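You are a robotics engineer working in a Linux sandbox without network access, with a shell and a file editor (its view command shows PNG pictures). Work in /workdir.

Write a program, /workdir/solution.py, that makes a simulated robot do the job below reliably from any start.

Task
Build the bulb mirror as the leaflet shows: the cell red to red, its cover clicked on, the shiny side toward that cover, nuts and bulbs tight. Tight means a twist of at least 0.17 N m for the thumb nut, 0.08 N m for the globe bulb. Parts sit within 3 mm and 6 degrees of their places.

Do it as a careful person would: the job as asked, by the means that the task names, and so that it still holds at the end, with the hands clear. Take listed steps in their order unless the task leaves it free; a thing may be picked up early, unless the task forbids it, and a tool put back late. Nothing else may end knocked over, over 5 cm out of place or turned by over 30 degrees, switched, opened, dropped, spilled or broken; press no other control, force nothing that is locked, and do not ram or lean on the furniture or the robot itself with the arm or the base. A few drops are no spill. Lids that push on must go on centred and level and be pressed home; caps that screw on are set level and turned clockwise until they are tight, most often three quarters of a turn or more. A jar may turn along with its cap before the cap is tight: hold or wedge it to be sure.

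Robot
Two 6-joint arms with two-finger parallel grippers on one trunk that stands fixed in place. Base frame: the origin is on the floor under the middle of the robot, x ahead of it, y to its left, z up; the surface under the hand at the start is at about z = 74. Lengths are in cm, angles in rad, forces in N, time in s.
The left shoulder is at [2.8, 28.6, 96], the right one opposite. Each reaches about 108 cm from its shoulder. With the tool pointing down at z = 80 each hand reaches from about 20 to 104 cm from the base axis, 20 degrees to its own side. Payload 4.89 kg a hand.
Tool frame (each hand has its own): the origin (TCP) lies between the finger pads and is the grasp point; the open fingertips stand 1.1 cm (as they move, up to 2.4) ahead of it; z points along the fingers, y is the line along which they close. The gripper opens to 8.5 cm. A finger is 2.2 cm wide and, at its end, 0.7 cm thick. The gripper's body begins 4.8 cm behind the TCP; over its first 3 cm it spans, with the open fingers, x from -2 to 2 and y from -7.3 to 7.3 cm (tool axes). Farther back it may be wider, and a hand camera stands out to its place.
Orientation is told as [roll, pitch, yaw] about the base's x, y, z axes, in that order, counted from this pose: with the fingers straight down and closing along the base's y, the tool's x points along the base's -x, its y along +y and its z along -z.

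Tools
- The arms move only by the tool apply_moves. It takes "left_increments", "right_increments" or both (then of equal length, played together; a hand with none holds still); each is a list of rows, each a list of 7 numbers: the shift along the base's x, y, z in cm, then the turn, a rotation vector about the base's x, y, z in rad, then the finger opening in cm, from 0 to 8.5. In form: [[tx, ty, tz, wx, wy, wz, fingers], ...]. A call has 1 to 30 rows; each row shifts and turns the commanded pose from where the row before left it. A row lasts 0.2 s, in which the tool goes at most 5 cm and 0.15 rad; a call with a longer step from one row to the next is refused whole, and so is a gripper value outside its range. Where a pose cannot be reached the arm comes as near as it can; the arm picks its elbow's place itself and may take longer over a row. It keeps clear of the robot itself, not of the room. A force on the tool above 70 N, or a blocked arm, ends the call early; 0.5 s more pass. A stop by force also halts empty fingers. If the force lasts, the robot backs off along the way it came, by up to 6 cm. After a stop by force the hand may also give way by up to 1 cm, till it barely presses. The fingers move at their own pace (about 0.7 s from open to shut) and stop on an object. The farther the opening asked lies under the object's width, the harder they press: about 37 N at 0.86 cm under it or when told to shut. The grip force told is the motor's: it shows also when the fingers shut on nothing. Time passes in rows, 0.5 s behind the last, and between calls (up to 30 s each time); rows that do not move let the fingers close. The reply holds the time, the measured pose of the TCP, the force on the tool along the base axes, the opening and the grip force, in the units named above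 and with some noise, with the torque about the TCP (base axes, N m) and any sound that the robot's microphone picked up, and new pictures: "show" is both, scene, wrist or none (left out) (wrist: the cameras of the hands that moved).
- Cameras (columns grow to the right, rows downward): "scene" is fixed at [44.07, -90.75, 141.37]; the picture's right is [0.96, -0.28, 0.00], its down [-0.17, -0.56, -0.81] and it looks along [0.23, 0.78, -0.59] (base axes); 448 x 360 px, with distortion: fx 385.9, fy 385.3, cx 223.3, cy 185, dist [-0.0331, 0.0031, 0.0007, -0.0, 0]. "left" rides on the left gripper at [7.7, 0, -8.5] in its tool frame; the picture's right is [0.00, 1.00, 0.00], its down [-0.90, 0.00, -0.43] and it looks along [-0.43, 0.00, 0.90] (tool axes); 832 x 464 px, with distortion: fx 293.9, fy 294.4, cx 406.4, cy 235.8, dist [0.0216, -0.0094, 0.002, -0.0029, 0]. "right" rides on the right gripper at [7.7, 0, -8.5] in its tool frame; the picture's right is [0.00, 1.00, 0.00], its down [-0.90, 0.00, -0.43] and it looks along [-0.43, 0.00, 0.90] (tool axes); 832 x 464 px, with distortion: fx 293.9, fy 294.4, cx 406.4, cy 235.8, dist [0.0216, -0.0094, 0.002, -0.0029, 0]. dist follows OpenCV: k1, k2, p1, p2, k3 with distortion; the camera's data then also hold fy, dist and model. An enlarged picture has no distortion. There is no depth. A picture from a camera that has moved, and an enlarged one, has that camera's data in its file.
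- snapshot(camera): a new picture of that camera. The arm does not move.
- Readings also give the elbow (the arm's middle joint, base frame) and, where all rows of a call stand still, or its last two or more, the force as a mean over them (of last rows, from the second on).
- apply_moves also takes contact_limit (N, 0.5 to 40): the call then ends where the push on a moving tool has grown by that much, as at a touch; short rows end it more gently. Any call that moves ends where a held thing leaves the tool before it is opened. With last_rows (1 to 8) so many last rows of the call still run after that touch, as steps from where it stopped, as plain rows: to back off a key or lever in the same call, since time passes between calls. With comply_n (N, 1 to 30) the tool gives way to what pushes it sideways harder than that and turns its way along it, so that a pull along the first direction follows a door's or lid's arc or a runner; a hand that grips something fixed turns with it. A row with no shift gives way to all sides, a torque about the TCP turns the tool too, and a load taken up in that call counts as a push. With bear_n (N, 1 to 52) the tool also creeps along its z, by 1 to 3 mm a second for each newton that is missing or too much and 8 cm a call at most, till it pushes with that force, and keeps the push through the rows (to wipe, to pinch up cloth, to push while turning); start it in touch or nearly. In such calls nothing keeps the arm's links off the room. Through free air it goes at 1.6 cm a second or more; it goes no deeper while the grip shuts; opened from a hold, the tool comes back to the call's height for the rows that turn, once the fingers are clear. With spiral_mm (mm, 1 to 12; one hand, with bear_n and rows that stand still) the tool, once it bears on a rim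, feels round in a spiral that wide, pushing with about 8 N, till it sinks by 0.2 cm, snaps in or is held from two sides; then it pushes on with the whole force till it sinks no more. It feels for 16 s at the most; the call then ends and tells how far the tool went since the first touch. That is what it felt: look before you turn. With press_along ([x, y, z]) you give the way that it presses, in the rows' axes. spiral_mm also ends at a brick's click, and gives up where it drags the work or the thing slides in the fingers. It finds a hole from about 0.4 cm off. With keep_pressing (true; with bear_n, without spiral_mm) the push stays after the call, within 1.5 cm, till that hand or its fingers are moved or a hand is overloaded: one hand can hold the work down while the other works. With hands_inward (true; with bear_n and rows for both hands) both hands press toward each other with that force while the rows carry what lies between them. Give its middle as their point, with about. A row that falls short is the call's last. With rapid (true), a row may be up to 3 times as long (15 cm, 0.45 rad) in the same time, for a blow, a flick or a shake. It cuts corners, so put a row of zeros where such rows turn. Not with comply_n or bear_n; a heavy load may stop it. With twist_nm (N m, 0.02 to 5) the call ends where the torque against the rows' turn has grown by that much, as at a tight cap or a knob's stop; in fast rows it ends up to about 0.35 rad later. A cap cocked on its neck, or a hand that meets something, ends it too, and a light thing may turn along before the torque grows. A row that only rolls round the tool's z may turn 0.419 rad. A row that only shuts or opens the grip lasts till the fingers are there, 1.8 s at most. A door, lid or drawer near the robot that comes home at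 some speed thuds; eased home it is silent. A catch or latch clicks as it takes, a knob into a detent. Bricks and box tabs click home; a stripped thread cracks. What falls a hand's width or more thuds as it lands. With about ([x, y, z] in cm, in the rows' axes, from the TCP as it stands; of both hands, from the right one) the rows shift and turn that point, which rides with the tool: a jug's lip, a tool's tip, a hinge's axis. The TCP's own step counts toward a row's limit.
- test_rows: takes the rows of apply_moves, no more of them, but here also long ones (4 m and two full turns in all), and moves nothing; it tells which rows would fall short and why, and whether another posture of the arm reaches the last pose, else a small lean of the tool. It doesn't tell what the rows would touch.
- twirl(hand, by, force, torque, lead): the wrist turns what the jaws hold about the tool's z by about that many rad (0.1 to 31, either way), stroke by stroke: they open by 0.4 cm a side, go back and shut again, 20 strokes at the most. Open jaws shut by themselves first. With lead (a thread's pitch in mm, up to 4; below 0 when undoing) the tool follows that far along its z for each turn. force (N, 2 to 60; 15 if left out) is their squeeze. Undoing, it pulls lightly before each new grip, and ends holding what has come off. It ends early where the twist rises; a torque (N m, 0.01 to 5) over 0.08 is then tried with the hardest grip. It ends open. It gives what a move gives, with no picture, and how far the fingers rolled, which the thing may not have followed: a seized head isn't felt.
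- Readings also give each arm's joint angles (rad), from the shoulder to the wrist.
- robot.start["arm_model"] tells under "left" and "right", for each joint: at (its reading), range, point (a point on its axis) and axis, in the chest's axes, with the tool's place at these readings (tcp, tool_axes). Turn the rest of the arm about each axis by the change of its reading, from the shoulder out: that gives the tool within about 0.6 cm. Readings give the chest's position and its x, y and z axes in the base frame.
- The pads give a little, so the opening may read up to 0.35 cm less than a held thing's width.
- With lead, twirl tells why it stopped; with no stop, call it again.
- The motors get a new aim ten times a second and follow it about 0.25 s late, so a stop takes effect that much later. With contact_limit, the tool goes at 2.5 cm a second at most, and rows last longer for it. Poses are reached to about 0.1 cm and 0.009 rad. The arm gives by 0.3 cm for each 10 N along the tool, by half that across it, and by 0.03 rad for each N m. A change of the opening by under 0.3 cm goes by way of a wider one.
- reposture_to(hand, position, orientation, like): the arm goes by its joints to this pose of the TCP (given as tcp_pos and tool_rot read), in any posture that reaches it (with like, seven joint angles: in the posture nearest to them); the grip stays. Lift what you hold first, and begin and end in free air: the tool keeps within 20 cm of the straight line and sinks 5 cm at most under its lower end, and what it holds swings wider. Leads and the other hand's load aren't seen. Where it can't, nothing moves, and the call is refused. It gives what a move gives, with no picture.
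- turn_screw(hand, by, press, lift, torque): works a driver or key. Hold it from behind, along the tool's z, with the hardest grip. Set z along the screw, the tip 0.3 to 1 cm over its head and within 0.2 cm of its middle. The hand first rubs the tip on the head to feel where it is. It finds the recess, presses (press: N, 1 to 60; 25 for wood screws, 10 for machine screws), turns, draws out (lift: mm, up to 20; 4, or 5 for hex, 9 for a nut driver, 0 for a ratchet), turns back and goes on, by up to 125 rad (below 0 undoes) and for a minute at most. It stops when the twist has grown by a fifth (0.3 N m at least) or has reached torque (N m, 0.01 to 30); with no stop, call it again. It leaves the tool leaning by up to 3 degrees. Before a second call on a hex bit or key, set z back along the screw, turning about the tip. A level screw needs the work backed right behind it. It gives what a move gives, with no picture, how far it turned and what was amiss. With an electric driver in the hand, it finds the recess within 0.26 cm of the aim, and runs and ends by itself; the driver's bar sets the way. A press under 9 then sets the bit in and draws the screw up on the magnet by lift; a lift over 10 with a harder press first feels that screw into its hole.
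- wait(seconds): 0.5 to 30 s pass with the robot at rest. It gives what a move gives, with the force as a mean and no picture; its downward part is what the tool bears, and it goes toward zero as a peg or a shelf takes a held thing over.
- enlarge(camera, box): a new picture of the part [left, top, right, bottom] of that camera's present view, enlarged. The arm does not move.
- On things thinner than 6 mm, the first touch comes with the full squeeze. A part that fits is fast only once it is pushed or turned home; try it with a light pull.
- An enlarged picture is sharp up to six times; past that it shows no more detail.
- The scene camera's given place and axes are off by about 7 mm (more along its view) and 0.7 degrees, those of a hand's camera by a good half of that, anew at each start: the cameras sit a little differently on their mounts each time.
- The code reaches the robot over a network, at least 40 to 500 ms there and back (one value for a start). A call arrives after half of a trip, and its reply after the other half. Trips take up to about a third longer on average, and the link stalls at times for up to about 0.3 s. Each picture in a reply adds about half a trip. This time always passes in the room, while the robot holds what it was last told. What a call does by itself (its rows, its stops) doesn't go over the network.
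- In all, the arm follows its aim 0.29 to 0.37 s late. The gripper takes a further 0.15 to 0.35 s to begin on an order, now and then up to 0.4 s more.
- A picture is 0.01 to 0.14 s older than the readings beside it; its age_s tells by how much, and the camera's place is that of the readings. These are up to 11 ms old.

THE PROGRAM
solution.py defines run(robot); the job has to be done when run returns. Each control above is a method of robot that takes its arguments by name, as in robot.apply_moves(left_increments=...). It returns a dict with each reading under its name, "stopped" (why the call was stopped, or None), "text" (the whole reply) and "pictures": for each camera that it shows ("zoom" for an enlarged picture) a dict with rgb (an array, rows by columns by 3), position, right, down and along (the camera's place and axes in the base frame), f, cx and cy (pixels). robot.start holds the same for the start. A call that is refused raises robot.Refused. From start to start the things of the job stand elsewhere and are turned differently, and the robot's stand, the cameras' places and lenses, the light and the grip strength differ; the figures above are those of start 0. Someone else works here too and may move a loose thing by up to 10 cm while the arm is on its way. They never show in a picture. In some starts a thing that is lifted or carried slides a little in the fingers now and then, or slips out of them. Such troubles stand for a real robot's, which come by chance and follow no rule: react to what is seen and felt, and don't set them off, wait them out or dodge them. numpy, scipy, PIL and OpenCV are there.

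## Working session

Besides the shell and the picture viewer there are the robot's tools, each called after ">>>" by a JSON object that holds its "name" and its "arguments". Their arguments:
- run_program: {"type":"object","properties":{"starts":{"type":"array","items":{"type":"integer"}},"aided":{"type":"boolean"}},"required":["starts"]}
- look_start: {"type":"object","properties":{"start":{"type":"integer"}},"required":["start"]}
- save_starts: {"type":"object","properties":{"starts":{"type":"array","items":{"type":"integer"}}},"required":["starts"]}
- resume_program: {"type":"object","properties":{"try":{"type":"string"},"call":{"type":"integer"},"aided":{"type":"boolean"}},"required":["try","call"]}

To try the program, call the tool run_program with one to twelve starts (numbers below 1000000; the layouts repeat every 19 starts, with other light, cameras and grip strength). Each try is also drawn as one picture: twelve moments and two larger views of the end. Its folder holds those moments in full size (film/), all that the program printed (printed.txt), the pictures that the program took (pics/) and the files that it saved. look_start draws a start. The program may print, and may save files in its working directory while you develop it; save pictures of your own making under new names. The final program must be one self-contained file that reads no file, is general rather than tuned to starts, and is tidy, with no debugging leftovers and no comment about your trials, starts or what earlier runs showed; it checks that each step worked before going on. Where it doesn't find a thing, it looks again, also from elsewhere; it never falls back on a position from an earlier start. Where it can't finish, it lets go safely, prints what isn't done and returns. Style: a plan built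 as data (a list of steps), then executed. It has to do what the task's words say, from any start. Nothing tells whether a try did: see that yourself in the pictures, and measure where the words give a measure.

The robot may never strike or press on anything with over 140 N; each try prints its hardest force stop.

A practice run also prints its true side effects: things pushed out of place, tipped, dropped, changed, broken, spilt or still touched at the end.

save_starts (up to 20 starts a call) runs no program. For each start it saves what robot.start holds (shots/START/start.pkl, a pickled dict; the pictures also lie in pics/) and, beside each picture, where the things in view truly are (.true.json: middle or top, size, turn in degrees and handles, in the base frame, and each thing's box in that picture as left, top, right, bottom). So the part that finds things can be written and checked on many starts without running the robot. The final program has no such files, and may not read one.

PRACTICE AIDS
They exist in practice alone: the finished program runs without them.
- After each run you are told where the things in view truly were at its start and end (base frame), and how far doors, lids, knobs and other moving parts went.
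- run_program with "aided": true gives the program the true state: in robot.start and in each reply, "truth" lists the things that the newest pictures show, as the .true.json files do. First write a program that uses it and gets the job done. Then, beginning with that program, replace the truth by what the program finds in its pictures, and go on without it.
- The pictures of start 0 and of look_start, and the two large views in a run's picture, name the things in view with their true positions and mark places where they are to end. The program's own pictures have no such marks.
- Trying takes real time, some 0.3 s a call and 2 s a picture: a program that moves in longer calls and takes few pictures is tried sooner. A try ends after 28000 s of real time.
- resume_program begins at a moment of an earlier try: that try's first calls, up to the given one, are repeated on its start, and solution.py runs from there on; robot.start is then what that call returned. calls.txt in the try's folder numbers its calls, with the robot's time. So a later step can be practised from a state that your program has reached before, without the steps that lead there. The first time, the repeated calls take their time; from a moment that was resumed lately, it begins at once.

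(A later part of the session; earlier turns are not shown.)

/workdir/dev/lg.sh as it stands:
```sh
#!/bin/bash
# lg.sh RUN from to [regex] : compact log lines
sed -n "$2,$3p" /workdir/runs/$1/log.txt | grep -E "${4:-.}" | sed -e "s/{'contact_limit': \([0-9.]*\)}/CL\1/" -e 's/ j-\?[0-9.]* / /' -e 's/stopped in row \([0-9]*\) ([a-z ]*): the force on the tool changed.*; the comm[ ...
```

```bash
cd /workdir; grep -n "###" runs/015_start27/log.txt | head -12; grep -n "screw>\(tighten\|run_down\)>roll\|tighten>regrip>grip" runs/015_start27/log.txt | grep -v "1r \|w3\.[0-9]*/" | sed -e 's/F\[[^]]*\]//' -e 's/the torque grew by the//' -e "s/screw>//" | cut -c1-150 | head -64
```

```text
123:### Done: the cell, red end to the red plate.
169:### Done: the cover.
215:### Done: the first post, groove inward.
261:### Done: the second post, groove inward.
315:### Done: the panel, shiny side to the cover.
360:### Done: the light bar.
490:### Done: the first nut.
617:### At the second nut: the nut does not get tight.
689:### At the second nut: the nut does not get tight.
761:### At the second nut: the nut does not get tight.
832:### At the second nut: the nut does not get tight.
903:### At the second nut: the nut does not get tight.
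415:283 t572 r 16r {'twist_nm': 0.055} [69.35, -8.87, 92.35] e0.19/0.009  M[0.01, -0.1, 0.0] w2.42/6.6 j2.882 run_down>roll  
422:289 t586 r 16r {'twist_nm': 0.055} [69.19, -8.92, 92.19] e0.06/0.010  M[-0.02, -0.1, 0.02] w2.38/5.5 j2.885 run_down>roll  
430:296 t601 r 16r {'twist_nm': 0.055} [69.26, -8.92, 92.12] e0.13/0.011  M[-0.03, -0.08, 0.01] w2.4/4.4 j2.887 run_down>roll  
437:302 t616 r 16r {'twist_nm': 0.055} [69.14, -8.98, 92.0] e0.08/0.007  M[-0.1, -0.01, -0.01] w2.39/5.4 j2.882 run_down>roll  
445:309 t630 r 16r {'twist_nm': 0.055} [69.18, -8.94, 91.95] e0.10/0.010  M[0.02, -0.09, 0.01] w2.42/4.5 j2.878 run_down>roll  
452:315 t644 r 16r {'twist_nm': 0.055} [69.16, -8.96, 91.83] e0.10/0.007  M[-0.05, -0.09, 0.05] w2.42/5.5 j2.882 run_down>roll  
459:321 t659 r 30r {'twist_nm': 0.055} [69.06, -8.94, 91.78] e0.07/0.807  M[-0.02, -0.01, -0.12] w2.36/5.1 j2.075 run_down>roll STOP 26   
465:326 t668 r 3r  [69.01, -9.0, 91.78] e0.05/0.006  M[-0.06, 0.02, -0.02] w2.53/21.6 j-2.883 tighten>regrip>grip  
466:327 t672 r 30r {'twist_nm': 0.28} [68.97, -8.93, 91.78] e0.06/1.069  M[0.02, -0.02, -0.14] w2.41/22.1 j-2.157 tighten>roll STOP 13   
472:332 t679 r 3r  [69.02, -9.02, 91.76] e0.02/0.011  M[0.08, -0.04, 0.12] w2.41/21.4 j-2.89 tighten>regrip>grip  
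473:333 t688 r 30r {'twist_nm': 0.28} [69.08, -8.92, 91.71] e0.12/0.016  M[-0.06, -0.06, 0.24] w2.5/21.7 j-1.103 tighten>roll  
474:334 t696 r 30r {'twist_nm': 0.28} [69.03, -8.96, 91.67] e0.10/0.009  M[0.12, 0.02, 0.09] w2.62/21.9 j0.695 tighten>roll  
475:335 t699 r 8r {'twist_nm': 0.28} [69.1, -9.02, 91.79] e0.09/0.013  M[0.04, 0.03, 0.1] w2.41/22.1 j1.108 tighten>roll  
481:340 t707 r 3r  [68.96, -9.03, 91.79] e0.08/0.004  M[-0.07, -0.05, -0.06] w2.48/21.7 j-2.882 tighten>regrip>grip  
482:341 t708 r 30r {'twist_nm': 0.28} [68.93, -9.01, 91.79] e0.06/1.693  M[-0.02, 0.03, -0.03] w2.41/21.6 j-2.78 tighten>roll STOP 4    
536:379 t784 r 16r {'twist_nm': 0.055} [63.97, 10.35, 92.29] e0.05/0.004  M[-0.11, 0.01, 0.02] w2.4/5.6 j2.882 run_down>roll  
543:385 t797 r 16r {'twist_nm': 0.055} [64.01, 10.41, 92.19] e0.10/0.008  M[0.02, -0.08, 0.02] w2.38/4.9 j2.883 run_down>roll  
550:391 t811 r 16r {'twist_nm': 0.055} [63.94, 10.35, 92.0] e0.08/0.009  M[0.01, -0.04, -0.03] w2.39/5.2 j2.876 run_down>roll  
557:397 t824 r 16r {'twist_nm': 0.055} [63.89, 10.33, 91.98] e0.05/0.006  M[-0.06, -0.06, -0.01] w2.41/5.0 j2.883 run_down>roll  
564:403 t838 r 16r {'twist_nm': 0.055} [63.91, 10.34, 91.87] e0.09/0.003  M[-0.03, 0.0, 0.01] w2.41/5.1 j2.882 run_down>roll  
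571:409 t855 r 30r {'twist_nm': 0.055} [63.86, 10.34, 91.84] e0.09/0.002  M[-0.13, -0.04, -0.03] w2.39/4.9 j2.88 run_down>roll  
578:415 t871 r 30r {'twist_nm': 0.055} [63.89, 10.44, 91.81] e0.06/1.120  M[0.06, -0.06, -0.02] w2.39/5.3 j1.761 run_down>roll STOP 25   
584:420 t879 r 3r  [63.92, 10.38, 91.74] e0.05/0.006  M[0.04, 0.01, 0.07] w2.43/22.1 j-2.887 tighten>regrip>grip  
585:421 t882 r 30r {'twist_nm': 0.28} [63.91, 10.39, 91.73] e0.02/1.261  M[0.04, 0.02, 0.04] w2.43/21.5 j-2.349 tighten>roll STOP 10   
592:427 t890 r 3r  [63.79, 10.35, 91.73] e0.08/0.006  M[-0.09, 0.06, -0.03] w2.6/22.0 j-2.882 tighten>regrip>grip  
593:428 t894 r 30r {'twist_nm': 0.28} [63.84, 10.41, 91.81] e0.09/1.270  M[-0.02, 0.05, -0.19] w2.4/22.2 j-2.36 tighten>roll STOP 11   
599:433 t900 r 3r  [63.84, 10.36, 91.73] e0.06/0.012  M[0.05, 0.01, 0.03] w2.57/21.9 j-2.892 tighten>regrip>grip  
600:434 t904 r 30r {'twist_nm': 0.28} [63.85, 10.4, 91.72] e0.02/1.235  M[-0.01, -0.01, -0.16] w2.39/21.4 j-2.327 tighten>roll STOP 12   
606:439 t910 r 3r  [63.84, 10.38, 91.75] e0.05/0.009  M[-0.09, 0.03, -0.02] w2.56/21.4 j-2.883 tighten>regrip>grip  
607:440 t913 r 30r {'twist_nm': 0.28} [63.79, 10.43, 91.74] e0.06/1.225  M[-0.02, -0.01, -0.11] w2.39/21.6 j-2.313 tighten>roll STOP 12   
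613:445 t920 r 3r  [63.92, 10.4, 91.73] e0.08/0.002  M[-0.03, 0.01, -0.01] w2.55/21.9 j-2.882 tighten>regrip>grip  
614:446 t923 r 30r {'twist_nm': 0.28} [63.85, 10.42, 91.73] e0.04/1.211  M[-0.03, -0.04, -0.09] w2.41/21.7 j-2.302 tighten>roll STOP 12   
651:474 t987 l 30r {'twist_nm': 0.055} [63.78, 10.49, 91.82] e0.12/0.532  M[-0.02, 0.02, -0.04] w2.6/11.2 j2.871 run_down>roll STOP 2    
657:479 t994 l 3r  [63.81, 10.49, 91.73] e0.06/0.005  M[-0.03, -0.01, 0.04] w2.6/22.2 j2.885 tighten>regrip>grip  
658:480 t997 l 30r {'twist_nm': 0.28} [63.85, 10.52, 91.74] e0.03/1.283  M[-0.01, 0.03, -0.09] w2.39/22.7 j2.372 tighten>roll STOP 11   
664:485 t1004 l 3r  [63.77, 10.54, 91.74] e0.06/0.004  M[-0.03, 0.05, 0.02] w2.63/22.1 j2.882 tighten>regrip>grip  
665:486 t1007 l 30r {'twist_nm': 0.28} [63.8, 10.61, 91.72] e0.07/1.283  M[-0.01, -0.02, -0.08] w2.41/21.7 j2.372 tighten>roll STOP 11   
671:491 t1013 l 3r  [63.77, 10.56, 91.75] e0.05/0.009  M[-0.1, 0.01, 0.0] w2.59/21.9 j2.88 tighten>regrip>grip  
672:492 t1016 l 30r {'twist_nm': 0.28} [63.86, 10.54, 91.74] e0.07/1.277  M[0.0, 0.04, -0.07] w2.39/22.2 j2.367 tighten>roll STOP 11   
678:497 t1023 l 3r  [63.83, 10.5, 91.75] e0.03/0.008  M[-0.11, 0.05, 0.05] w2.56/21.2 j2.887 tighten>regrip>grip  
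679:498 t1026 l 30r {'twist_nm': 0.28} [63.83, 10.59, 91.74] e0.08/1.273  M[0.0, 0.02, -0.06] w2.41/21.8 j2.36 tighten>roll STOP 11   
685:503 t1033 l 3r  [63.76, 10.53, 91.73] e0.08/0.011  M[0.02, -0.01, -0.02] w2.54/22.2 j2.889 tighten>regrip>grip  
686:504 t1036 l 30r {'twist_nm': 0.28} [63.88, 10.5, 91.73] e0.09/1.264  M[0.0, 0.02, -0.06] w2.44/21.2 j2.353 tighten>roll STOP 11   
722:531 t1095 l 30r {'twist_nm': 0.055} [63.87, 10.57, 91.71] e0.09/0.535  M[-0.02, 0.01, -0.05] w2.59/10.8 j2.868 run_down>roll STOP 2    
728:536 t1101 l 3r  [63.83, 10.58, 91.71] e0.09/0.007  M[-0.07, 0.06, 0.03] w2.54/22.1 j2.876 tighten>regrip>grip  
729:537 t1104 l 30r {'twist_nm': 0.28} [63.84, 10.62, 91.7] e0.02/1.262  M[-0.01, -0.01, -0.08] w2.43/21.8 j2.351 tighten>roll STOP 11   
735:542 t1111 l 3r  [63.82, 10.58, 91.71] e0.05/0.001  M[-0.01, 0.0, 0.02] w2.55/21.8 j2.882 tighten>regrip>grip  
736:543 t1114 l 30r {'twist_nm': 0.28} [63.84, 10.66, 91.73] e0.06/1.260  M[0.02, -0.02, -0.1] w2.43/22.1 j2.347 tighten>roll STOP 11   
742:548 t1121 l 3r  [63.81, 10.61, 91.73] e0.05/0.007  M[0.08, -0.03, 0.0] w2.58/21.7 j2.883 tighten>regrip>grip  
743:549 t1124 l 30r {'twist_nm': 0.28} [63.85, 10.67, 91.74] e0.05/1.255  M[0.01, -0.02, -0.1] w2.4/21.8 j2.342 tighten>roll STOP 11   
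749:554 t1131 l 3r  [63.81, 10.61, 91.74] e0.04/0.010  M[-0.09, 0.01, 0.0] w2.58/22.5 j2.887 tighten>regrip>grip  
750:555 t1134 l 30r {'twist_nm': 0.28} [63.85, 10.64, 91.74] e0.03/1.249  M[0.02, 0.03, -0.07] w2.43/21.4 j2.337 tighten>roll STOP 11   
757:561 t1142 l 3r  [63.83, 10.61, 91.65] e0.10/0.005  M[-0.07, 0.01, 0.02] w2.55/21.9 j2.887 tighten>regrip>grip  
758:562 t1145 l 30r {'twist_nm': 0.28} [63.86, 10.68, 91.67] e0.07/1.250  M[-0.01, -0.02, -0.11] w2.42/21.6 j2.337 tighten>roll STOP 11   
794:589 t1206 l 30r {'twist_nm': 0.055} [63.87, 10.75, 91.84] e0.10/0.542  M[0.0, 0.01, -0.04] w2.54/10.7 j2.859 run_down>roll STOP 2    
800:594 t1212 l 3r  [63.9, 10.7, 91.75] e0.06/0.003  M[-0.07, -0.07, 0.05] w2.53/21.8 j2.878 tighten>regrip>grip  
801:595 t1215 l 30r {'twist_nm': 0.28} [63.87, 10.81, 91.78] e0.09/1.243  M[0.03, -0.03, -0.02] w2.39/21.6 j2.33 tighten>roll STOP 11   
807:600 t1222 l 3r  [63.79, 10.75, 91.77] e0.09/0.007  M[0.03, -0.02, 0.02] w2.54/21.6 j2.883 tighten>regrip>grip  
808:601 t1225 l 30r {'twist_nm': 0.28} [63.86, 10.83, 91.74] e0.07/1.236  M[0.01, 0.0, -0.06] w2.4/21.3 j2.325 tighten>roll STOP 12   
814:606 t1232 l 3r  [63.81, 10.78, 91.75] e0.06/0.002  M[0.03, -0.04, 0.0] w2.58/21.7 j2.882 tighten>regrip>grip  
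815:607 t1235 l 30r {'twist_nm': 0.28} [63.86, 10.78, 91.72] e0.03/1.230  M[0.02, -0.03, -0.08] w2.4/21.9 j2.321 tighten>roll STOP 12   
821:612 t1242 l 3r  [63.87, 10.72, 91.75] e0.05/0.003  M[0.03, -0.02, 0.02] w2.57/21.8 j2.883 tighten>regrip>grip  
822:613 t1245 l 30r {'twist_nm': 0.28} [63.91, 10.73, 91.75] e0.04/1.226  M[-0.02, 0.0, -0.08] w2.41/21.9 j2.318 tighten>roll STOP 12   
828:618 t1251 l 3r  [63.89, 10.71, 91.76] e0.05/0.006  M[-0.09, 0.02, 0.05] w2.56/21.9 j2.883 tighten>regrip>grip  
```

```bash
cd /workdir; grep -n "###" runs/015_start21/log.txt | head -5; n=$(grep -n "Done: the first post" runs/015_start21/log.txt | cut -d: -f1); dev/lg.sh 015_start21 $((n-24)) $((n+62)) | grep -v "enlarge\|snapshot"
```

```text
126:### Done: the cell, red end to the red plate.
169:### Done: the cover.
217:### Done: the first post, groove inward.
261:### The post stopped 1.2 cm short of its seat.
290:### The post stopped 1.5 cm short of its seat.
  FIT40 foot 4v e0.95(535) c0.99 moved 0.02/0.0 at [60.41  6.96 82.16] yaw -89.8 tilt 0.0 TRUE d[0.09 0.04 0.04] yaw -90.0 tilt 0 check_foot>follow_foot>fit
128 t336 l 2r  [62.46,-2.99,101.8] e0.05/0.006 F[-0.5,0.2,0.6] M[-0.01,-0.03,0.0] w1.98/26.5 insert>align  
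129 t337 l 2r  [62.46,-2.98,101.8] e0.09/0.006 F[0.3,-0.3,0.0] M[-0.04,-0.01,0.01] w1.98/26.5 insert>align  
  IN post at [62.39 -2.86 97.13] yaw 90.0 tilt 0.3 TRUE d[ 0.11 -0.04 -0.03] yaw 90.0 tilt 0
130 t339 l 2r  [62.57,-2.9,100.92] e0.08/0.007 F[0.3,-1.2,0.0] M[0.01,-0.01,-0.01] w1.98/26.6 insert>feel_in>align  
131 t342 l 8r CL5 [62.52,-2.99,99.9] e0.07/0.006 F[0.7,1.2,-0.7] M[0.01,-0.01,-0.03] w1.98/26.9 insert>feel_in  
    part rel [10.04  1.98 15.73]
  IN -> True rel [ 0.04 -0.02 13.53]
132 t348 l 27r CL5 [62.45,-3.02,86.92] e0.11/0.007 F[0.4,1.4,-0.9] M[-0.02,0.0,0.02] w1.98/26.2 insert>press_home  
    part rel [10.07  1.93  2.75]
133 t351 l 10r CL5 [62.55,-3.01,86.39] e0.53/0.007 F[-0.5,1.0,0.4] M[-0.02,0.02,0.02] w1.98/26.8 insert>press_home STOP 8  the force on the tool c 
    part rel [10.06  2.03  2.22]
134 t353 l 3r  [62.57,-3.09,86.4] e0.08/0.000 F[0.1,0.2,-0.3] M[0.01,-0.02,-0.03] w2.81/0.1 release>let_go>grip  
135 t355 l 5r  [62.55,-3.1,87.89] e0.06/0.000 F[-0.2,0.2,-0.6] M[-0.01,0.01,0.04] w2.81/0.0 insert>release  
136 t357 l 4r  [62.54,-2.97,92.4] e0.10/0.000 F[-0.9,0.8,0.5] M[-0.01,-0.02,0.01] w2.81/0.0 insert>release  
  FIT41 foot 4v e0.94(437) c0.99 moved 0.01/0.1 at [60.42  6.96 82.16] yaw -89.8 tilt 0.0 TRUE d[0.08 0.04 0.04] yaw -90.0 tilt 0 measure_seated>follow_foot>fit
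  FIT42 post 4v e0.98(253) c0.91 moved 0.06/0.4 at [62.46 -2.89 81.68] yaw 89.8 tilt 0.1 TRUE d[ 0.04 -0.01  0.02] yaw 90.0 tilt 0 measure_seated>fit
### Done: the first post,groove inward.
141 t363 l 3r  [62.54,-2.98,92.42] e0.02/0.000 F[0.4,0.8,0.6] M[0.0,-0.04,-0.01] w8.52/0.0 inspect>vantage>grip  
142 t369 l 20r  [54.76,47.53,91.46] e0.09/0.009 F[-0.2,0.0,0.0] M[-0.01,0.04,-0.01] w8.52/0.1 inspect>vantage>travel  
  FIT43 post 1v e0.93(165) c0.93 moved 0.08/0.9 at [62.81 44.72 79.99] yaw 176.5 tilt 0.1 TRUE d[ 0.09 -0.02  0.01] yaw 176.0 tilt 0 inspect>best_reading>fit
  FIT44 post 9v e0.90(349) c0.99 moved 0.06/0.5 at [62.75 44.74 80.  ] yaw 176.5 tilt 0.3 TRUE d[ 0.15 -0.04  0.  ] yaw 176.0 tilt 0 inspect>refine>fit
  GRASP45 post left cost 0.47 hold0 open 3.5 lean 0.01/0.00
144 t375 l 16r  [62.83,44.63,90.62] e0.15/0.003 F[-0.1,0.0,0.0] M[-0.02,0.02,-0.01] w3.57/0.0 fetch>take_hold>travel  
  FIT46 post 2v e0.95(310) c0.96 moved 0.07/0.3 at [62.82 44.72 79.98] yaw 176.5 tilt 0.0 TRUE d[ 0.08 -0.02  0.02] yaw 176.0 tilt 0 take_hold>refine>fit
146 t378 l 2r  [62.97,44.8,89.23] e0.10/0.006 F[0.6,0.4,-0.5] M[-0.03,0.01,0.02] w3.57/0.0 fetch>take_hold  
147 t381 l 11r CL6 [63.05,44.76,84.72] e0.14/0.006 F[0.0,0.1,0.4] M[0.03,0.0,0.02] w3.57/0.0 fetch>take_hold  
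148 t383 l 3r  [63.06,44.76,84.73] e0.04/0.004 F[0.0,0.3,0.1] M[0.03,0.01,0.0] w1.99/26.7 fetch>take_hold>grip  
149 t385 l 5r CL15 [63.03,44.84,86.2] e0.09/0.006 F[0.6,0.4,0.2] M[-0.01,0.02,0.02] w1.99/26.8 fetch>lift  
150 t387 l 3r  [63.02,44.83,87.72] e0.03/0.006 F[1.0,0.6,-0.9] M[0.0,0.01,-0.02] w1.99/26.7 fetch>lift  
151 t394 l 27r  [62.35,16.9,102.26] e0.06/0.006 F[-0.5,0.4,0.5] M[-0.01,0.02,0.0] w1.99/26.9 insert>travel  
153 t399 r 15r  [41.55,11.91,107.28] e0.06/0.004 F[-0.1,0.8,-0.2] M[-0.03,0.0,0.0] w8.51/0.0 measure_load>vantage>travel  
155 t401 l 1r  [62.35,16.91,102.25] e0.01/0.006 F[-0.6,-0.8,-1.6] M[0.01,0.02,-0.01] w1.99/26.7 insert>measure_load  
  FIT47 post 2v e0.93(249) c0.92 moved 0.08/0.2 at [62.37 16.79 97.45] yaw -90.0 tilt 0.4 TRUE d[0.03 0.01 0.05] yaw -90.0 tilt 0 insert>measure_load>fit
  FIT48 foot 4v e0.92(472) c0.99 moved 0.07/0.1 at [60.46  6.97 82.09] yaw -89.9 tilt 0.1 TRUE d[0.04 0.03 0.11] yaw -90.0 tilt 0 check_foot>follow_foot>fit
160 t406 l 2r  [62.49,16.88,101.93] e0.05/0.006 F[0.6,-0.5,0.3] M[0.04,-0.01,-0.04] w1.99/27.1 insert>align  
  IN post at [62.47 16.75 97.13] yaw -90.0 tilt 0.1 TRUE d[ 0.03 -0.05  0.07] yaw -90.0 tilt 0
161 t408 l 2r  [62.47,16.86,100.96] e0.05/0.006 F[-1.3,-0.7,-0.5] M[0.02,0.0,-0.01] w1.99/26.3 insert>feel_in>align  
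162 t410 l 8r CL5 [62.45,16.92,99.95] e0.06/0.006 F[0.1,-0.1,-1.5] M[0.03,-0.03,0.0] w1.99/27.0 insert>feel_in  
    part rel [-10.03   1.98  15.65]
  IN -> True rel [-0.03 -0.02 13.45]
163 t417 l 27r CL5 [62.46,16.83,87.78] e0.68/0.006 F[1.3,0.2,-0.9] M[0.02,0.0,0.0] w1.99/26.9 insert>press_home  
    part rel [-9.94  1.99  3.48]
164 t418 l 3r  [62.45,16.87,87.99] e0.04/0.006 F[-0.2,0.1,-0.4] M[0.01,0.0,0.0] w1.99/26.6 insert>press_home  
165 t420 l 3r CL8 [62.46,16.84,87.77] e0.68/0.006 F[0.3,-0.4,0.1] M[0.03,-0.03,0.02] w1.99/26.6 insert>press_home  
    part rel [-9.95  1.99  3.47]
166 t421 l 3r  [62.43,16.84,87.96] e0.31/0.006 F[-0.4,-0.6,-0.8] M[-0.03,0.0,0.0] w1.99/26.5 insert>press_home  
167 t423 l 3r CL12 [62.45,16.85,87.76] e0.83/0.006 F[0.3,0.1,0.3] M[-0.02,0.0,-0.01] w1.99/26.4 insert>press_home  
    part rel [-9.96  1.98  3.46]
168 t425 l 3r  [62.42,16.97,87.96] e0.42/0.006 F[0.4,-0.7,-0.7] M[-0.01,-0.01,-0.01] w1.99/26.7 insert>press_home  
169 t426 l 3r CL12 [62.39,16.9,87.61] e0.73/0.007 F[0.8,0.5,-0.7] M[0.0,-0.05,-0.01] w1.99/26.7 insert>press_home  
    part rel [-10.01   1.94   3.31]
170 t428 l 3r  [62.43,16.85,87.74] e0.28/0.006 F[-0.6,1.7,-0.4] M[-0.01,0.03,0.0] w1.99/27.2 insert>press_home  
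### The post stopped 1.2 cm short of its seat.
171 t433 l 20r  [62.43,16.88,102.38] e0.23/0.006 F[0.2,0.5,-0.1] M[0.0,0.01,0.02] w1.99/27.0 insert  
174 t436 l 1r  [62.43,16.88,102.38] e0.00/0.006 F[0.4,0.1,-0.9] M[0.01,0.01,-0.02] w1.99/27.5 insert>measure_load  
  FIT49 post 2v e0.89(249) c0.89 moved 0.07/0.1 at [62.35 16.74 97.61] yaw -90.0 tilt 0.2 TRUE d[ 0.05 -0.04  0.09] yaw -90.0 tilt 0 insert>measure_load>fit
  FIT50 foot 4v e0.92(472) c0.99 moved 0.04/0.1 at [60.44  6.96 82.11] yaw -89.9 tilt 0.1 TRUE d[ 0.06 -0.06  0.09] yaw -90.0 tilt 0 check_foot>follow_foot>fit
179 t441 l 2r  [62.52,16.91,101.95] e0.08/0.006 F[0.4,-0.4,-0.4] M[0.05,0.02,0.02] w1.99/27.1 insert>align  
  IN post at [62.44 16.77 97.18] yaw -90.0 tilt 0.2 TRUE d[0.06 0.03 0.02] yaw -90.0 tilt 0
180 t442 l 2r  [62.5,16.91,100.99] e0.04/0.006 F[-0.2,0.8,0.0] M[0.0,0.03,0.01] w1.99/26.5 insert>feel_in>align  
181 t445 l 8r CL5 [62.5,16.81,99.95] e0.10/0.008 F[0.8,0.9,-0.2] M[-0.02,0.01,0.0] w1.99/27.1 insert>feel_in  
    part rel [-9.94  1.98 15.68]
  IN -> True rel [ 0.06 -0.02 13.48]
182 t451 l 27r CL5 [62.47,16.84,87.84] e0.76/0.006 F[0.2,4.4,0.0] M[-0.02,0.01,-0.01] w1.99/27.3 insert>press_home  
    part rel [-9.95  1.95  3.57]
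```

```bash
cd /workdir; ls runs/015_start21 | head; sed -n 160,166p runs/015_start21/calls.txt | cut -c1-400; n=$(grep -n "Done: the first post" runs/015_start32/log.txt | cut -d: -f1); dev/lg.sh 015_start32 $((n+14)) $((n+120)) | grep -v "enlarge\|snapshot\|align\|part rel"
```

```text
calls.txt
dump
film
film.png
log.txt
pics
printed.txt
solution.py
160 406.3 s apply_moves
161 407.7 s apply_moves
162 410.4 s apply_moves
163 416.7 s apply_moves
164 418.4 s apply_moves
165 419.8 s apply_moves
166 421.4 s apply_moves
152 t322 l 3r  [60.64,49.12,87.76] e0.06/0.013 F[0.4,0.2,-0.7] M[0.0,0.0,0.0] w1.99/41.3 fetch>lift  
153 t326 r 15r  [47.99,-42.08,108.06] e0.10/0.005 F[0.1,0.7,0.0] M[0.0,0.02,0.04] w8.46/0.0 make_way>park>travel  
154 t333 l 27r  [62.82,1.32,102.27] e0.09/0.010 F[-0.2,0.3,-0.5] M[0.05,0.05,0.0] w1.99/42.0 insert>travel  
156 t336 r 11r  [68.09,-12.42,107.32] e0.16/0.003 F[-0.4,0.2,0.2] M[0.03,-0.05,-0.03] w8.46/0.1 measure_load>vantage>travel  
158 t337 l 1r  [62.82,1.32,102.27] e0.00/0.010 F[-0.4,-0.3,-0.8] M[0.02,0.06,-0.01] w1.99/42.2 insert>measure_load  
  FIT47 post 2v e0.57(232) c0.86 moved 0.61/0.9 at [62.73  1.39 96.96] yaw 87.0 tilt 1.5 TRUE d[ 0.07 -0.09 -1.56] yaw 87.0 tilt 1 insert>measure_load>fit
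159 t343 r 18r  [50.62,-5.99,107.07] e0.18/0.004 F[0.5,0.2,0.4] M[0.01,-0.02,-0.02] w8.46/0.2 measure_load>vantage>travel  
161 t344 l 1r  [62.81,1.31,102.27] e0.01/0.010 F[-0.3,-0.9,-0.8] M[-0.02,0.04,0.03] w1.99/41.4 insert>measure_load  
  FIT48 post 3v e0.58(323) c0.92 moved 0.91/1.6 at [62.74  1.24 96.67] yaw 88.1 tilt 1.4 TRUE d[ 0.06  0.06 -1.27] yaw 87.0 tilt 1 insert>measure_load>fit
163 t346 l 1r  [62.81,1.31,102.27] e0.01/0.010 F[-0.7,-0.9,-0.5] M[0.0,-0.01,-0.02] w1.99/41.8 insert>measure_load  
  FIT49 post 4v e0.59(414) c0.89 moved 0.91/1.4 at [62.74  1.21 96.68] yaw 87.9 tilt 1.4 TRUE d[ 0.06  0.09 -1.28] yaw 87.0 tilt 1 insert>measure_load>fit
### At the second post,groove inward: it is not clear how the post sits in the fingers.
164 t349 l 3r  [62.75,1.28,102.17] e0.08/0.011 F[-0.2,-0.3,-0.2] M[0.04,0.02,-0.01] w1.99/42.2 insert>travel  
167 t351 l 1r  [62.75,1.28,102.16] e0.05/0.011 F[-0.4,-0.1,-0.4] M[-0.01,0.01,0.02] w1.99/41.9 insert>measure_load  
  FIT50 post 2v e0.63(212) c0.91 moved 0.96/1.0 at [62.68  1.19 96.52] yaw 86.8 tilt 1.5 TRUE d[ 0.12  0.11 -1.32] yaw 87.0 tilt 1 insert>measure_load>fit
  FIT51 foot 4v e0.92(501) c0.97 moved 0.09/0.1 at [65.23 11.12 82.13] yaw 86.6 tilt 0.1 TRUE d[0.07 0.08 0.07] yaw 86.0 tilt 0 check_foot>follow_foot>fit
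  IN post at [62.68  1.45 97.06] yaw 86.4 tilt 0.1 TRUE d[ 0.12  0.05 -1.26] yaw 86.0 tilt 0
174 t357 l 8r CL5 [62.66,1.63,100.85] e0.06/0.015 F[0.8,1.1,0.5] M[0.06,-0.01,-0.01] w1.99/42.2 insert>feel_in  
  IN -> True rel [-0.02  0.08 13.51]
175 t363 l 27r CL5 [62.74,1.67,88.61] e0.68/0.013 F[0.9,-0.5,0.7] M[0.03,-0.02,0.02] w1.99/42.0 insert>press_home STOP 27 the force on the tool c 
176 t365 l 3r  [62.74,1.65,88.83] e0.03/0.000 F[0.1,-1.0,-0.7] M[0.0,0.0,0.0] w1.99/41.7 insert>press_home  
177 t366 l 3r CL8 [62.73,1.66,88.61] e0.68/0.001 F[-0.8,0.6,1.0] M[-0.02,-0.01,-0.02] w1.99/42.1 insert>press_home STOP 3  the force on the tool c 
178 t367 l 3r  [62.73,1.66,88.82] e0.01/0.001 F[0.3,-0.2,-1.1] M[-0.01,-0.02,0.0] w1.99/41.6 insert>press_home  
179 t368 l 3r CL12 [62.77,1.63,88.62] e0.69/0.001 F[-0.1,1.2,1.6] M[-0.03,0.0,0.03] w1.99/41.7 insert>press_home STOP 3  the force on the tool c 
180 t370 l 3r  [62.78,1.62,88.69] e0.13/0.002 F[-1.0,4.3,-1.0] M[0.01,0.0,0.01] w1.99/42.1 insert>press_home  
181 t371 l 3r CL12 [62.78,1.62,88.62] e0.61/0.001 F[0.5,-0.1,0.1] M[0.04,-0.05,-0.01] w1.99/42.1 insert>press_home STOP 3  the force on the tool c 
182 t372 l 3r  [62.79,1.64,88.8] e0.03/0.000 F[-0.6,0.5,-0.3] M[-0.01,0.02,-0.03] w1.99/41.9 insert>press_home  
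### The post stopped 1.5 cm short of its seat.
183 t377 l 19r  [62.84,1.69,103.15] e0.08/0.000 F[0.7,0.0,-1.0] M[0.07,-0.02,-0.02] w1.99/41.5 insert  
186 t379 l 1r  [62.83,1.69,103.15] e0.01/0.000 F[-0.4,-0.1,-0.2] M[-0.02,-0.01,-0.02] w1.99/41.4 insert>measure_load  
  FIT52 post 2v e0.65(218) c0.99 moved 0.56/0.1 at [62.76  1.43 96.95] yaw 86.4 tilt 0.1 TRUE d[ 0.04  0.07 -0.75] yaw 86.0 tilt 0 insert>measure_load>fit
  FIT53 foot 4v e0.92(505) c0.98 moved 0.02/0.1 at [65.23 11.12 82.13] yaw 86.7 tilt 0.0 TRUE d[0.07 0.08 0.07] yaw 86.0 tilt 0 check_foot>follow_foot>fit
  IN post at [62.65  1.37 97.15] yaw 86.4 tilt 0.1 TRUE d[ 0.05  0.03 -0.75] yaw 86.0 tilt 0
193 t385 l 8r CL5 [62.76,1.66,101.46] e0.08/0.000 F[-0.1,0.1,-1.5] M[0.0,-0.02,-0.01] w1.99/42.2 insert>feel_in  
  IN -> True rel [-0.04 -0.01 13.56]
194 t392 l 27r CL5 [62.73,1.64,88.63] e0.16/0.000 F[-0.3,0.7,2.9] M[-0.02,0.07,-0.02] w1.99/41.3 insert>press_home  
195 t393 l 12r CL5 [62.73,1.64,88.63] e1.23/0.000 F[-0.3,0.4,0.3] M[-0.01,0.0,0.01] w1.99/41.8 insert>press_home STOP 5  the force on the tool c 
196 t394 l 3r  [62.73,1.67,88.74] e0.09/0.000 F[-0.7,0.3,0.0] M[0.02,0.0,-0.03] w1.99/42.4 insert>press_home  
197 t396 l 13r CL8 [62.71,1.68,88.63] e1.18/0.002 F[0.0,-0.6,0.4] M[0.04,-0.02,-0.01] w1.99/41.3 insert>press_home STOP 7  the force on the tool c 
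198 t398 l 3r  [62.71,1.66,88.82] e0.02/0.002 F[0.3,-0.4,0.1] M[0.02,-0.04,0.02] w1.99/41.8 insert>press_home  
199 t400 l 13r CL12 [62.74,1.66,88.62] e1.21/0.002 F[0.3,0.3,1.7] M[-0.03,0.0,-0.02] w1.99/42.0 insert>press_home STOP 9  the force on the tool c 
200 t401 l 3r  [62.74,1.67,88.79] e0.03/0.000 F[0.6,-0.1,-0.7] M[-0.01,-0.02,-0.01] w1.99/41.9 insert>press_home  
201 t403 l 13r CL12 [62.73,1.66,88.64] e1.22/0.000 F[0.0,1.1,0.6] M[0.01,-0.02,0.02] w1.99/41.9 insert>press_home STOP 7  the force on the tool c 
202 t405 l 3r  [62.74,1.65,88.82] e0.02/0.000 F[-0.1,-0.4,-0.6] M[0.03,-0.02,0.02] w1.99/42.0 insert>press_home  
### The post stopped 0.9 cm short of its seat.
203 t409 l 20r  [62.71,1.65,103.68] e0.04/0.000 F[-0.8,0.2,-0.1] M[0.02,0.0,0.02] w1.99/41.8 insert  
206 t411 l 1r  [62.72,1.65,103.68] e0.01/0.000 F[-0.5,0.0,-0.9] M[-0.03,-0.01,-0.02] w1.99/42.1 insert>measure_load  
  FIT54 post 2v e0.96(220) c0.99 moved 0.75/0.2 at [62.64  1.41 96.73] yaw 86.5 tilt 0.1 TRUE d[ 0.06  0.09 -0.03] yaw 86.0 tilt 0 insert>measure_load>fit
  FIT55 foot 4v e0.93(503) c0.98 moved 0.02/0.0 at [65.22 11.12 82.13] yaw 86.7 tilt 0.0 TRUE d[0.08 0.08 0.07] yaw 86.0 tilt 0 check_foot>follow_foot>fit
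  IN post at [62.72  1.44 97.08] yaw 86.5 tilt 0.1 TRUE d[0.08 0.06 0.02] yaw 86.0 tilt 0
213 t417 l 8r CL5 [62.77,1.68,102.23] e0.06/0.000 F[0.2,0.0,-1.8] M[-0.02,0.01,-0.01] w1.99/41.8 insert>feel_in  
  IN -> True rel [-0.   -0.02 13.58]
214 t424 l 27r CL5 [62.73,1.69,89.28] e0.07/0.000 F[0.6,-0.2,-0.4] M[0.01,-0.01,-0.02] w1.99/42.1 insert>press_home  
215 t426 l 11r CL5 [62.8,1.68,88.61] e0.46/0.002 F[-0.5,-0.3,-0.2] M[0.04,0.03,0.01] w1.99/41.6 insert>press_home STOP 10 the force on the tool c 
216 t428 l 3r  [62.8,1.68,88.61] e0.00/0.002 F[0.2,-0.3,-0.1] M[0.01,0.01,0.0] w2.79/0.0 release>let_go>grip  
217 t430 l 4r  [62.76,1.74,90.1] e0.05/0.002 F[0.0,0.2,1.1] M[0.01,0.0,0.0] w2.79/0.2 insert>release  
218 t431 l 4r  [62.69,1.75,94.64] e0.09/0.002 F[0.0,-0.4,0.2] M[0.05,0.0,-0.01] w2.79/0.0 insert>release  
  FIT56 foot 4v e0.91(378) c0.97 moved 0.04/0.1 at [65.22 11.14 82.12] yaw 86.7 tilt 0.0 TRUE d[0.08 0.06 0.08] yaw 86.0 tilt 0 measure_seated>follow_foot>fit
  FIT57 post 4v e0.98(252) c0.99 moved 0.04/0.3 at [62.71  1.45 81.66] yaw 86.4 tilt 0.2 TRUE d[0.09 0.05 0.04] yaw 86.0 tilt 0 measure_seated>fit
### Done: the second post,groove inward.
223 t435 l 3r  [62.69,1.75,94.63] e0.01/0.002 F[-0.2,-0.1,0.7] M[0.04,0.01,0.0] w8.52/0.0 inspect>vantage>grip  
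```

```bash
cd /workdir; cat src/d_vision.py
```

```text
# ---------------------------------------------------------------- pictures
# Ranges of log(red / green), log(blue / green) and log(green), all relative to the table top.
COLOURS = {
    "table": ((-0.06, 0.05), (-0.06, 0.07), (-1.0, 0.6)),
    "tray": ((-0.08, 0.06), (0.11, 0.32), (-1.0, 0.6)),
    "ground": ((-0.08, 0.06), (-0.06, 0.32), (-1.3, 0.6)),
    "white": ((0.07, 0.18), (0.05, 0.14), (0.05, 2.0)),
    "paper": ((0.07, 0.22), (0.03, 0.15), (-0.4, 2.0)),
    "cream": ((0.08, 0.18), (-0.02, 0.075), (-0.2, 2.0)),
    "milky": ((0.07, 0.18), (-0.02, 0.12), (-0.2, 2.0)),
    "pink": ((0.21, 0.6), (0.09, 0.27), (-1.8, 1.0)),
    "teal": ((-2.5, -0.2), (0.0, 0.35), (-1.3, 0.5)),
    "red": ((0.55, 4.0), (-0.05, 0.45), (-3.0, 0.3)),
    "brass": ((0.05, 0.6), (-1.8, -0.13), (-1.5, 1.0)),
    "copper": ((0.2, 0.7), (-0.15, 0.09), (-1.6, 0.6)),
    "dark": ((0.05, 0.35), (0.03, 0.25), (-3.0, -0.4)),
    "shiny": ((-3.0, 4.0), (-3.0, 3.0), (-0.45, 2.0)),
}
SOFTNESS = (0.04, 0.04, 0.25)


def tones(image):
    logs = np.log(cv2.GaussianBlur(image, (0, 0), 0.8) + 6)
    return np.stack([logs[..., 0] - logs[..., 1], logs[..., 2] - logs[..., 1], logs[..., 1]], -1)


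@dataclass
class Camera:
    """What is learnt about a hand's camera: how it really sits, and how it sees the table's colour."""
    correction: np.ndarray = field(default_factory=lambda: np.eye(4))
    table_tone: np.ndarray = field(default_factory=lambda: np.zeros(3))

    def balance(self, views):
        ground = lattice(np.arange(45, 90, 1.5), np.arange(-55, 55, 1.5), [TABLE])
        seen = np.vstack([view.sample(tones(view.image), ground)[view.sees(ground)] for view in views])
        guesses = seen[::len(seen) // 200 + 1]
        like = norm(seen[None, :, :2] - guesses[:, None, :2]) < 0.03
        self.table_tone = np.median(seen[like[like.sum(1).argmax()]], 0)


class View:
    """A picture, its camera's place, and the parts of the robot that may be in it."""

    def __init__(self, picture, camera, robot):
        left, _, right = np.linalg.svd(np.array([picture["right"], picture["down"], picture["along"]], float).T)
        self.told, self.camera, self.robot = frame(picture["position"], left @ right), camera, robot
        self.focal = np.array([picture["f"], picture.get("fy", picture["f"])], float)
        self.centre = np.array([picture["cx"], picture["cy"]], float) - 0.5
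        self.distortion = picture.get("dist")
        self.rgb = picture["rgb"]
        self.size = np.array(self.rgb.shape[1::-1])
        self.cache = {}

    @property
    def pose(self):
        return self.told @ self.camera.correction

    @property
    def eye(self):
        return self.pose[:3, 3]

    @property
    def image(self):
        return self.level(0)

    def level(self, halvings):
        if halvings not in self.cache:
            self.cache[halvings] = cv2.pyrDown(self.level(halvings - 1)) if halvings else self.rgb.astype(np.float32)
        return self.cache[halvings]

    def project(self, points):
        pose = self.pose
        local = (points - pose[:3, 3]) @ pose[:3, :3]
        flat = local[..., :2] / np.maximum(local[..., 2:], 0.05)
        if self.distortion is not None:
            k1, k2, p1, p2, k3 = self.distortion
            x, y, square = flat[..., 0], flat[..., 1], np.minimum((flat * flat).sum(-1), 4)
            gain = 1 + square * (k1 + square * (k2 + square * k3))
            flat = np.stack([x * gain + 2 * p1 * x * y + p2 * (square + 2 * x * x),
                             y * gain + 2 * p2 * x * y + p1 * (square + 2 * y * y)], -1)
        return flat * self.focal + self.centre

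    def frames(self, pixels, margin=0):
        return ((pixels >= margin) & (pixels <= self.size - 1 - margin)).all(-1)

    def index(self, pixels):
        whole = np.clip(pixels + 0.5, 0, self.size - 1).astype(int)
        return whole[..., 1], whole[..., 0]

    def sample(self, image, points):
        return image[self.index(self.project(points))]

    def sees(self, points):
        return self.frames(self.project(points)) & ~self.robot.hides(points, self.eye, 0.1)

    def colour(self, name):
        """How well each pixel fits a colour, from 0 to 255."""
        if name not in self.cache:
            low, high = np.array(COLOURS[name], np.float32).T
            tone = tones(self.image) - self.camera.table_tone.astype(np.float32)
            inside = (np.minimum(tone - low, high - tone) / np.float32(SOFTNESS)).min(-1)
            self.cache[name] = (255 * np.clip(0.5 + inside, 0, 1)).astype(np.uint8)
        return self.cache[name]

    def free_of(self, solids):
        """The pixels that none of the solids covers."""
        pixels = lattice(np.arange(0, self.size[0], 4), np.arange(0, self.size[1], 4))
        ends = carry(self.pose, 70 * np.c_[(pixels - self.centre) / self.focal, np.ones(len(pixels))])
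        covered = np.concatenate([solids.hides(part, self.eye, 0.25) for part in np.array_split(ends, 26)])
        coarse = covered.reshape(-1, (self.size[1] + 3) // 4).T
        return ~np.kron(coarse, np.ones((4, 4), bool))[:self.size[1], :self.size[0]]

    def forget(self):
        self.cache.clear()


def visible_edges(view, things, others):
    """The things' edges that show in a view, past each other, the other things and the robot."""
    eye, found = view.eye, []
    for thing in things:
        points, ways, out, outer = thing.kind.model.outline(carry(inverse(thing.pose), eye))
        axes = thing.pose[:3, :3].T
        found.append((carry(thing.pose, points), ways @ axes, out @ axes, outer))
    columns = [np.concatenate(column) for column in zip(*found)]
    keep = np.flatnonzero(view.frames(view.project(columns[0]), 5))
    for solids, grow in ((view.robot, 0.12), (solids_of(things), -0.03), (others, 0.06)):
        keep = keep[~solids.hides(columns[0][keep], eye, grow)]
    return [column[keep] for column in columns]


@dataclass
class Edges:
    """Model edges in one view, and how far outward of them (cm) the picture's edges lie."""
    points: np.ndarray
    out: np.ndarray
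    outer: np.ndarray
    miss: np.ndarray
    found: np.ndarray
    pixel: float

    def slopes(self, pivot):
        """How the edges move outward with a shift and a turn in the pivot's axes."""
        axes = pivot[:3, :3]
        return np.hstack([self.out @ axes, np.cross(self.points - pivot[:3, 3], self.out) @ axes])

    @property
    def weight(self):
        return min(1, 40 / (len(self.miss) + 1)) / (0.015 ** 2 + (0.5 * self.pixel) ** 2)

    @property
    def matched(self):
        return self.found & (np.abs(self.miss) < 0.03 + 1.1 * self.pixel)


def measure_edges(view, things, others, reach):
    """Looks for an edge in the picture across each model edge, up to reach cm to either side."""
    points, ways, out, outer = visible_edges(view, things, others)
    if len(points) < 5:
        return Edges(points[:0], out[:0], outer[:0], np.zeros(0), np.zeros(0, bool), 1.0)
    pixels = view.project(points)
    along = unit(view.project(points + 0.01 * ways) - pixels)
    across = along[:, ::-1] * [1, -1]
    scale = ((view.project(points + 0.01 * out) - pixels) * across).sum(1) / 0.01
    across, scale = across * np.sign(scale)[:, None], np.maximum(np.abs(scale), 1)
    span = max(2.5, reach * np.median(scale))
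    halvings = int(np.clip(np.ceil(np.log2(span / 9)), 0, 3))
    span /= 2 ** halvings
    steps = np.arange(-np.ceil(span) - 3, np.ceil(span) + 3.1, 0.5)
    line = pixels[:, None] / 2 ** halvings + steps[:, None] * across[:, None]
    profile = sum(cv2.remap(view.level(halvings), (line + side * along[:, None]).astype(np.float32), None, cv2.INTER_CUBIC,
                            borderMode=cv2.BORDER_REPLICATE) for side in (-1.5, 0, 1.5)) / 3
    slope = 2 * norm(gaussian_filter1d(profile, 1.7, axis=1, order=1))
    inner = slope[:, 1:-1]
    peaks = (inner > slope[:, :-2]) & (inner >= slope[:, 2:]) & (np.abs(steps[1:-1]) <= span) & (inner > 3.5)
    best = (peaks * np.sqrt(inner) * np.exp(-0.5 * (steps[1:-1] / (0.7 * span)) ** 2)).argmax(1) + 1
    before, top, after = (slope[np.arange(len(best)), best + k] for k in (-1, 0, 1))
    place = steps[best] + np.clip(0.25 * (before - after) / np.minimum(before - 2 * top + after, -1e-6), -0.25, 0.25)
    return Edges(points, out, outer, place * 2 ** halvings / scale, peaks.any(1), 1 / np.median(scale))


def robust_step(measured, slopes, spread, so_far, reach):
    """The change that best lays the model edges on the measured ones, given how far it may spread.

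    Each picture may also show its silhouettes a little fat or thin."""
    count = len(spread)
    slopes = np.vstack([np.hstack([part, np.outer(edges.outer, np.arange(len(measured)) == k)])
                        for k, (edges, part) in enumerate(zip(measured, slopes))])
    miss = np.concatenate([edges.miss for edges in measured])
    weight = np.concatenate([edges.weight * edges.found for edges in measured])
    width = np.concatenate([np.full(len(edges.miss), max(0.25 * reach, 0.8 * edges.pixel)) for edges in measured])
    prior = 1 / np.r_[spread, [0.01 + 0.3 * edges.pixel for edges in measured]] ** 2
    so_far, step = np.r_[so_far, np.zeros(len(measured))], np.zeros(len(prior))
    for _ in range(6):
        trusted = slopes.T * (weight / (1 + ((miss - slopes @ step) / width) ** 2))
        step = np.linalg.solve(trusted @ slopes + np.diag(prior), trusted @ miss - prior * so_far)
    return step[:count]


def edge_tally(things, views, others):
    """How many of the things' visible edges the pictures bear out, and how many there are; sharp views count more."""
    measured = [measure_edges(view, things, others, 0.1) for view in views]
    return sum(np.array([edges.matched.sum(), len(edges.miss)]) * min(1, 0.04 / edges.pixel) for edges in measured)


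def colour_share(things, views, others):
    """How well the things' colours show where they should."""
    votes = []
    for view, thing in product(views, things):
        model = thing.kind.model
        points, normals = carry(thing.pose, model.spots[:, :3]), model.spots[:, 3:] @ thing.pose[:3, :3].T
        shown = view.sees(points) & (~normals.any(1) | ((normals * unit(view.eye - points)).sum(1) > 0.15))
        for solids in (others, solids_of(other for other in things if other is not thing)):
            shown &= ~solids.hides(points, view.eye, -0.1)
        for name in set(model.colours[shown]):
            votes += list(view.sample(view.colour(name), points[shown & (model.colours == name)]) / 255)
    return (sum(votes) + 0.5) / (len(votes) + 1)


@dataclass
class Fit:
    change: np.ndarray
    matched: float = 0.0
    shown: float = 0.0
    colour: float = 0.0

    @property
    def edges(self):
        return self.matched / (self.shown + 3)

    @property
    def score(self):
        return self.edges + 0.4 * self.colour

    @property
    def good(self):
        return self.edges > 0.5 and self.colour > 0.35


def ranked(readings):
    """(fit, ...) readings in the order of how much they explain; the first is given the benefit of the doubt."""
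    most = max((reading[0].shown for reading in readings), default=0) + 1
    merit = [(1.7 * found.matched - found.shown) / most + 0.6 * found.colour + 0.03 * (k == 0)
             for k, (found, *_) in enumerate(readings)]
    return [readings[k] for k in np.argsort(merit)[::-1]]


def fit(things, views, others, pivot, spread, reach=0.4, tries=1):
    """Finds the rigid change that lays the things' edges on the pictures.

    spread tells how far they may shift and turn in the pivot's axes. Further tries start elsewhere in it."""
    dice, best = np.random.default_rng(0), None
    for attempt in range(tries):
        state, now = dice.normal(size=6) * spread * (attempt > 0), reach
        for shrink in (1, 0.7, 0.6, 0.6, 0.6, 1):
            now = max(0.08, now * shrink)
            there = pivot @ twist(state)
            measured = [measure_edges(view, moved(things, there @ inverse(pivot)), others, now) for view in views]
            for edges in measured if now > 0.25 else ():
                edges.found &= edges.outer | ~edges.outer.any()
            slopes = [edges.slopes(frame(there[:3, 3], pivot[:3, :3])) for edges in measured]
            step = robust_step(measured, slopes, spread, state, now)
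            state = np.r_[state[:3] + step[:3], rotvec(rot(step[3:]) @ rot(state[3:]))]
        change = pivot @ twist(state) @ inverse(pivot)
        placed = moved(things, change)
        found = Fit(change, *edge_tally(placed, views, others), colour_share(placed, views, others))
        if best is None or found.score > best.score + 0.01:
            best = found
        if best.edges > 0.8 and best.good:
            break
    return best


ON_TABLE = np.array([0.5, 0.5, 0.003, 3e-4, 3e-4, 0.04])
LOOSE = np.array([0.4, 0.4, 0.4, 0.12, 0.12, 0.2])
MOUNTING = np.array([0.3, 0.3, 0.6, 0.008, 0.008, 0.008])


def calibrate(foot, views, others, reaches):
    """Adjusts the foot's place and the cameras' mountings together, till all views agree."""
    cameras = list({id(view.camera): view.camera for view in views}.values())
    for reach in reaches:
        pivot = frame(foot.pose[:3, 3])
        measured = [measure_edges(view, [foot], others, reach) for view in views]
        slopes = [np.hstack([edges.slopes(pivot)] + [-edges.slopes(view.pose) * (view.camera is camera) for camera in cameras])
                  for view, edges in zip(views, measured)]
        so_far = np.concatenate([np.zeros(6)] + [np.r_[c.correction[:3, 3], rotvec(c.correction)] for c in cameras])
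        spread = np.concatenate([ON_TABLE * [1, 1, 0.01, 0.01, 0.01, 1]] + [MOUNTING] * len(cameras))
        step = robust_step(measured, slopes, spread, so_far, reach).reshape(-1, 6)
        foot.pose = pivot @ twist(step[0]) @ inverse(pivot) @ foot.pose
        for camera, change in zip(cameras, step[1:]):
            camera.correction = camera.correction @ twist(change)


class Atlas:
    """Maps of where, at any height over a stretch of the table, the views agree on a colour."""

    def __init__(self, views, low, high, step=0.5):
        self.views, self.step = views, step
        self.xs, self.ys = (np.arange(low[k], high[k], step) for k in (0, 1))
        self.grid = np.stack(np.meshgrid(self.xs, self.ys, [0], indexing="ij"), -1)[:, :, 0]
        self.clear = [view.free_of(view.robot) for view in views]
        self.pixels, self.covers = {}, {}

    def unexplained(self, colour, known):
        """For each view, the pixels whose colour is not that of a known thing."""
        masks = list(self.clear)
        for thing in known:
            if thing.kind in (LEAFLET, PANEL) or colour in thing.kind.model.colours or (
                    colour in ("cream", "paper") and "white" in thing.kind.model.colours):
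                if thing not in self.covers:
                    self.covers[thing] = [view.free_of(solids_of([thing])) for view in self.views]
                masks = [mask & free for mask, free in zip(masks, self.covers[thing])]
        return masks

    def layer(self, colour, height, masks):
        if height not in self.pixels:
            spots = [view.project(self.grid + height * EZ) for view in self.views]
            self.pixels[height] = [(np.ravel_multi_index(view.index(at), view.size[::-1]).astype(np.int32), view.frames(at))
                                   for view, at in zip(self.views, spots)]
        votes, voters = 0, 0.3
        for view, mask, (index, framed) in zip(self.views, masks, self.pixels[height]):
            counts = framed & mask.ravel()[index]
            votes, voters = votes + counts * view.colour(colour).ravel()[index].astype(np.float32), voters + counts
        return (votes / voters / 255).astype(np.float32)

    def search(self, things, known, turns, count, apart=2.0):
        """The best places for things that stand together around the origin, as (score, shift and turn)."""
        points = np.vstack([carry(thing.pose, thing.kind.model.spots[:, :3]) for thing in things])
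        colours = np.concatenate([thing.kind.model.colours for thing in things])
        facing = np.concatenate([thing.kind.model.spots[:, 3:] @ thing.pose[2, :3] for thing in things]) > -0.5
        points, colours = points[facing], colours[facing]
        if "ground" not in colours:
            skin = things[0].skin()
            skin = skin[skin[:, 2] < points[:, 2].max() + 2]
            margin = 0.4 + 0.15 * np.ptp(skin[:, 2])
            low, high = skin.min(0) - margin, skin.max(0) + margin
            around = circle(20) / np.abs(circle(20)).max(1, keepdims=True) * (high - low) / 2 + (low + high) / 2
            around[:, 2] = np.percentile(points[:, 2], 90)
            points, colours = np.vstack([points, around]), np.append(colours, ["ground"] * len(around))
        shares = np.where(colours == "ground", 1 / (colours == "ground").sum(), 1 / (colours != "ground").sum())
        masks = {name: self.unexplained(name, known) for name in set(colours)}
        keys = [(name, round(height / 0.7) * 0.7) for name, height in zip(colours, points[:, 2])]
        border = int(norm(points[:, :2]).max() / self.step) + 2
        layers = {key: np.pad(self.layer(*key, masks[key[0]]), border) for key in set(keys)}
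        rows, columns = self.grid.shape[:2]
        best, best_turn = np.zeros((rows, columns), np.float32), np.zeros((rows, columns))
        for turn in turns:
            cells = border + np.round(carry(turned(EZ, turn), points)[:, :2] / self.step).astype(int)
            inside, outside = np.zeros((2, rows, columns), np.float32)
            for key, share, (i, j) in zip(keys, shares.astype(np.float32), cells):
                total = outside if key[0] == "ground" else inside
                total += share * layers[key][i:i + rows, j:j + columns]
            score = inside * (0.1 + 0.9 * outside)
            best_turn[score > best] = turn
            best = np.maximum(best, score)
        found = []
        for _ in range(count):
            i, j = np.unravel_index(best.argmax(), best.shape)
            found.append((float(best[i, j]), frame(self.grid[i, j]) @ turned(EZ, best_turn[i, j])))
            best[norm(self.grid - self.grid[i, j]) < apart] = 0
        return found


def lying(kind, rest, floor):
    """The pose of a thing that lies in a given way at a given height, with its middle over the origin."""
    thing = Thing(kind, rest)
    lowest = 0 if kind is LEAFLET else thing.skin()[:, 2].min()
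    return shifted(rest, [-thing.middle[0], -thing.middle[1], floor - lowest])


def best_reading(kind, pose, views, others, spread, reach=0.4, tries=1, fallen=False):
    """Fits a thing from a first guess, also turned in the ways that look nearly the same: (fit, pose)."""
    found, guesses = [], [pose @ turn for turn in kind.mistakable + kind.overturned * fallen]
    if fallen and kind is BULB:
        turns = [UPRIGHT] + [turn @ kind.rests[1] for turn in ANY_SPIN]
        guesses += [frame(carry(pose, GLOBE)) @ turn @ frame(-GLOBE) for turn in turns]
    for guess in guesses:
        thing = Thing(kind, guess)
        result = fit([thing], views, others, frame(thing.middle), spread, reach, max(1, tries // len(guesses)))
        found.append((result, result.change @ guess))
    return ranked(found)[0]
```

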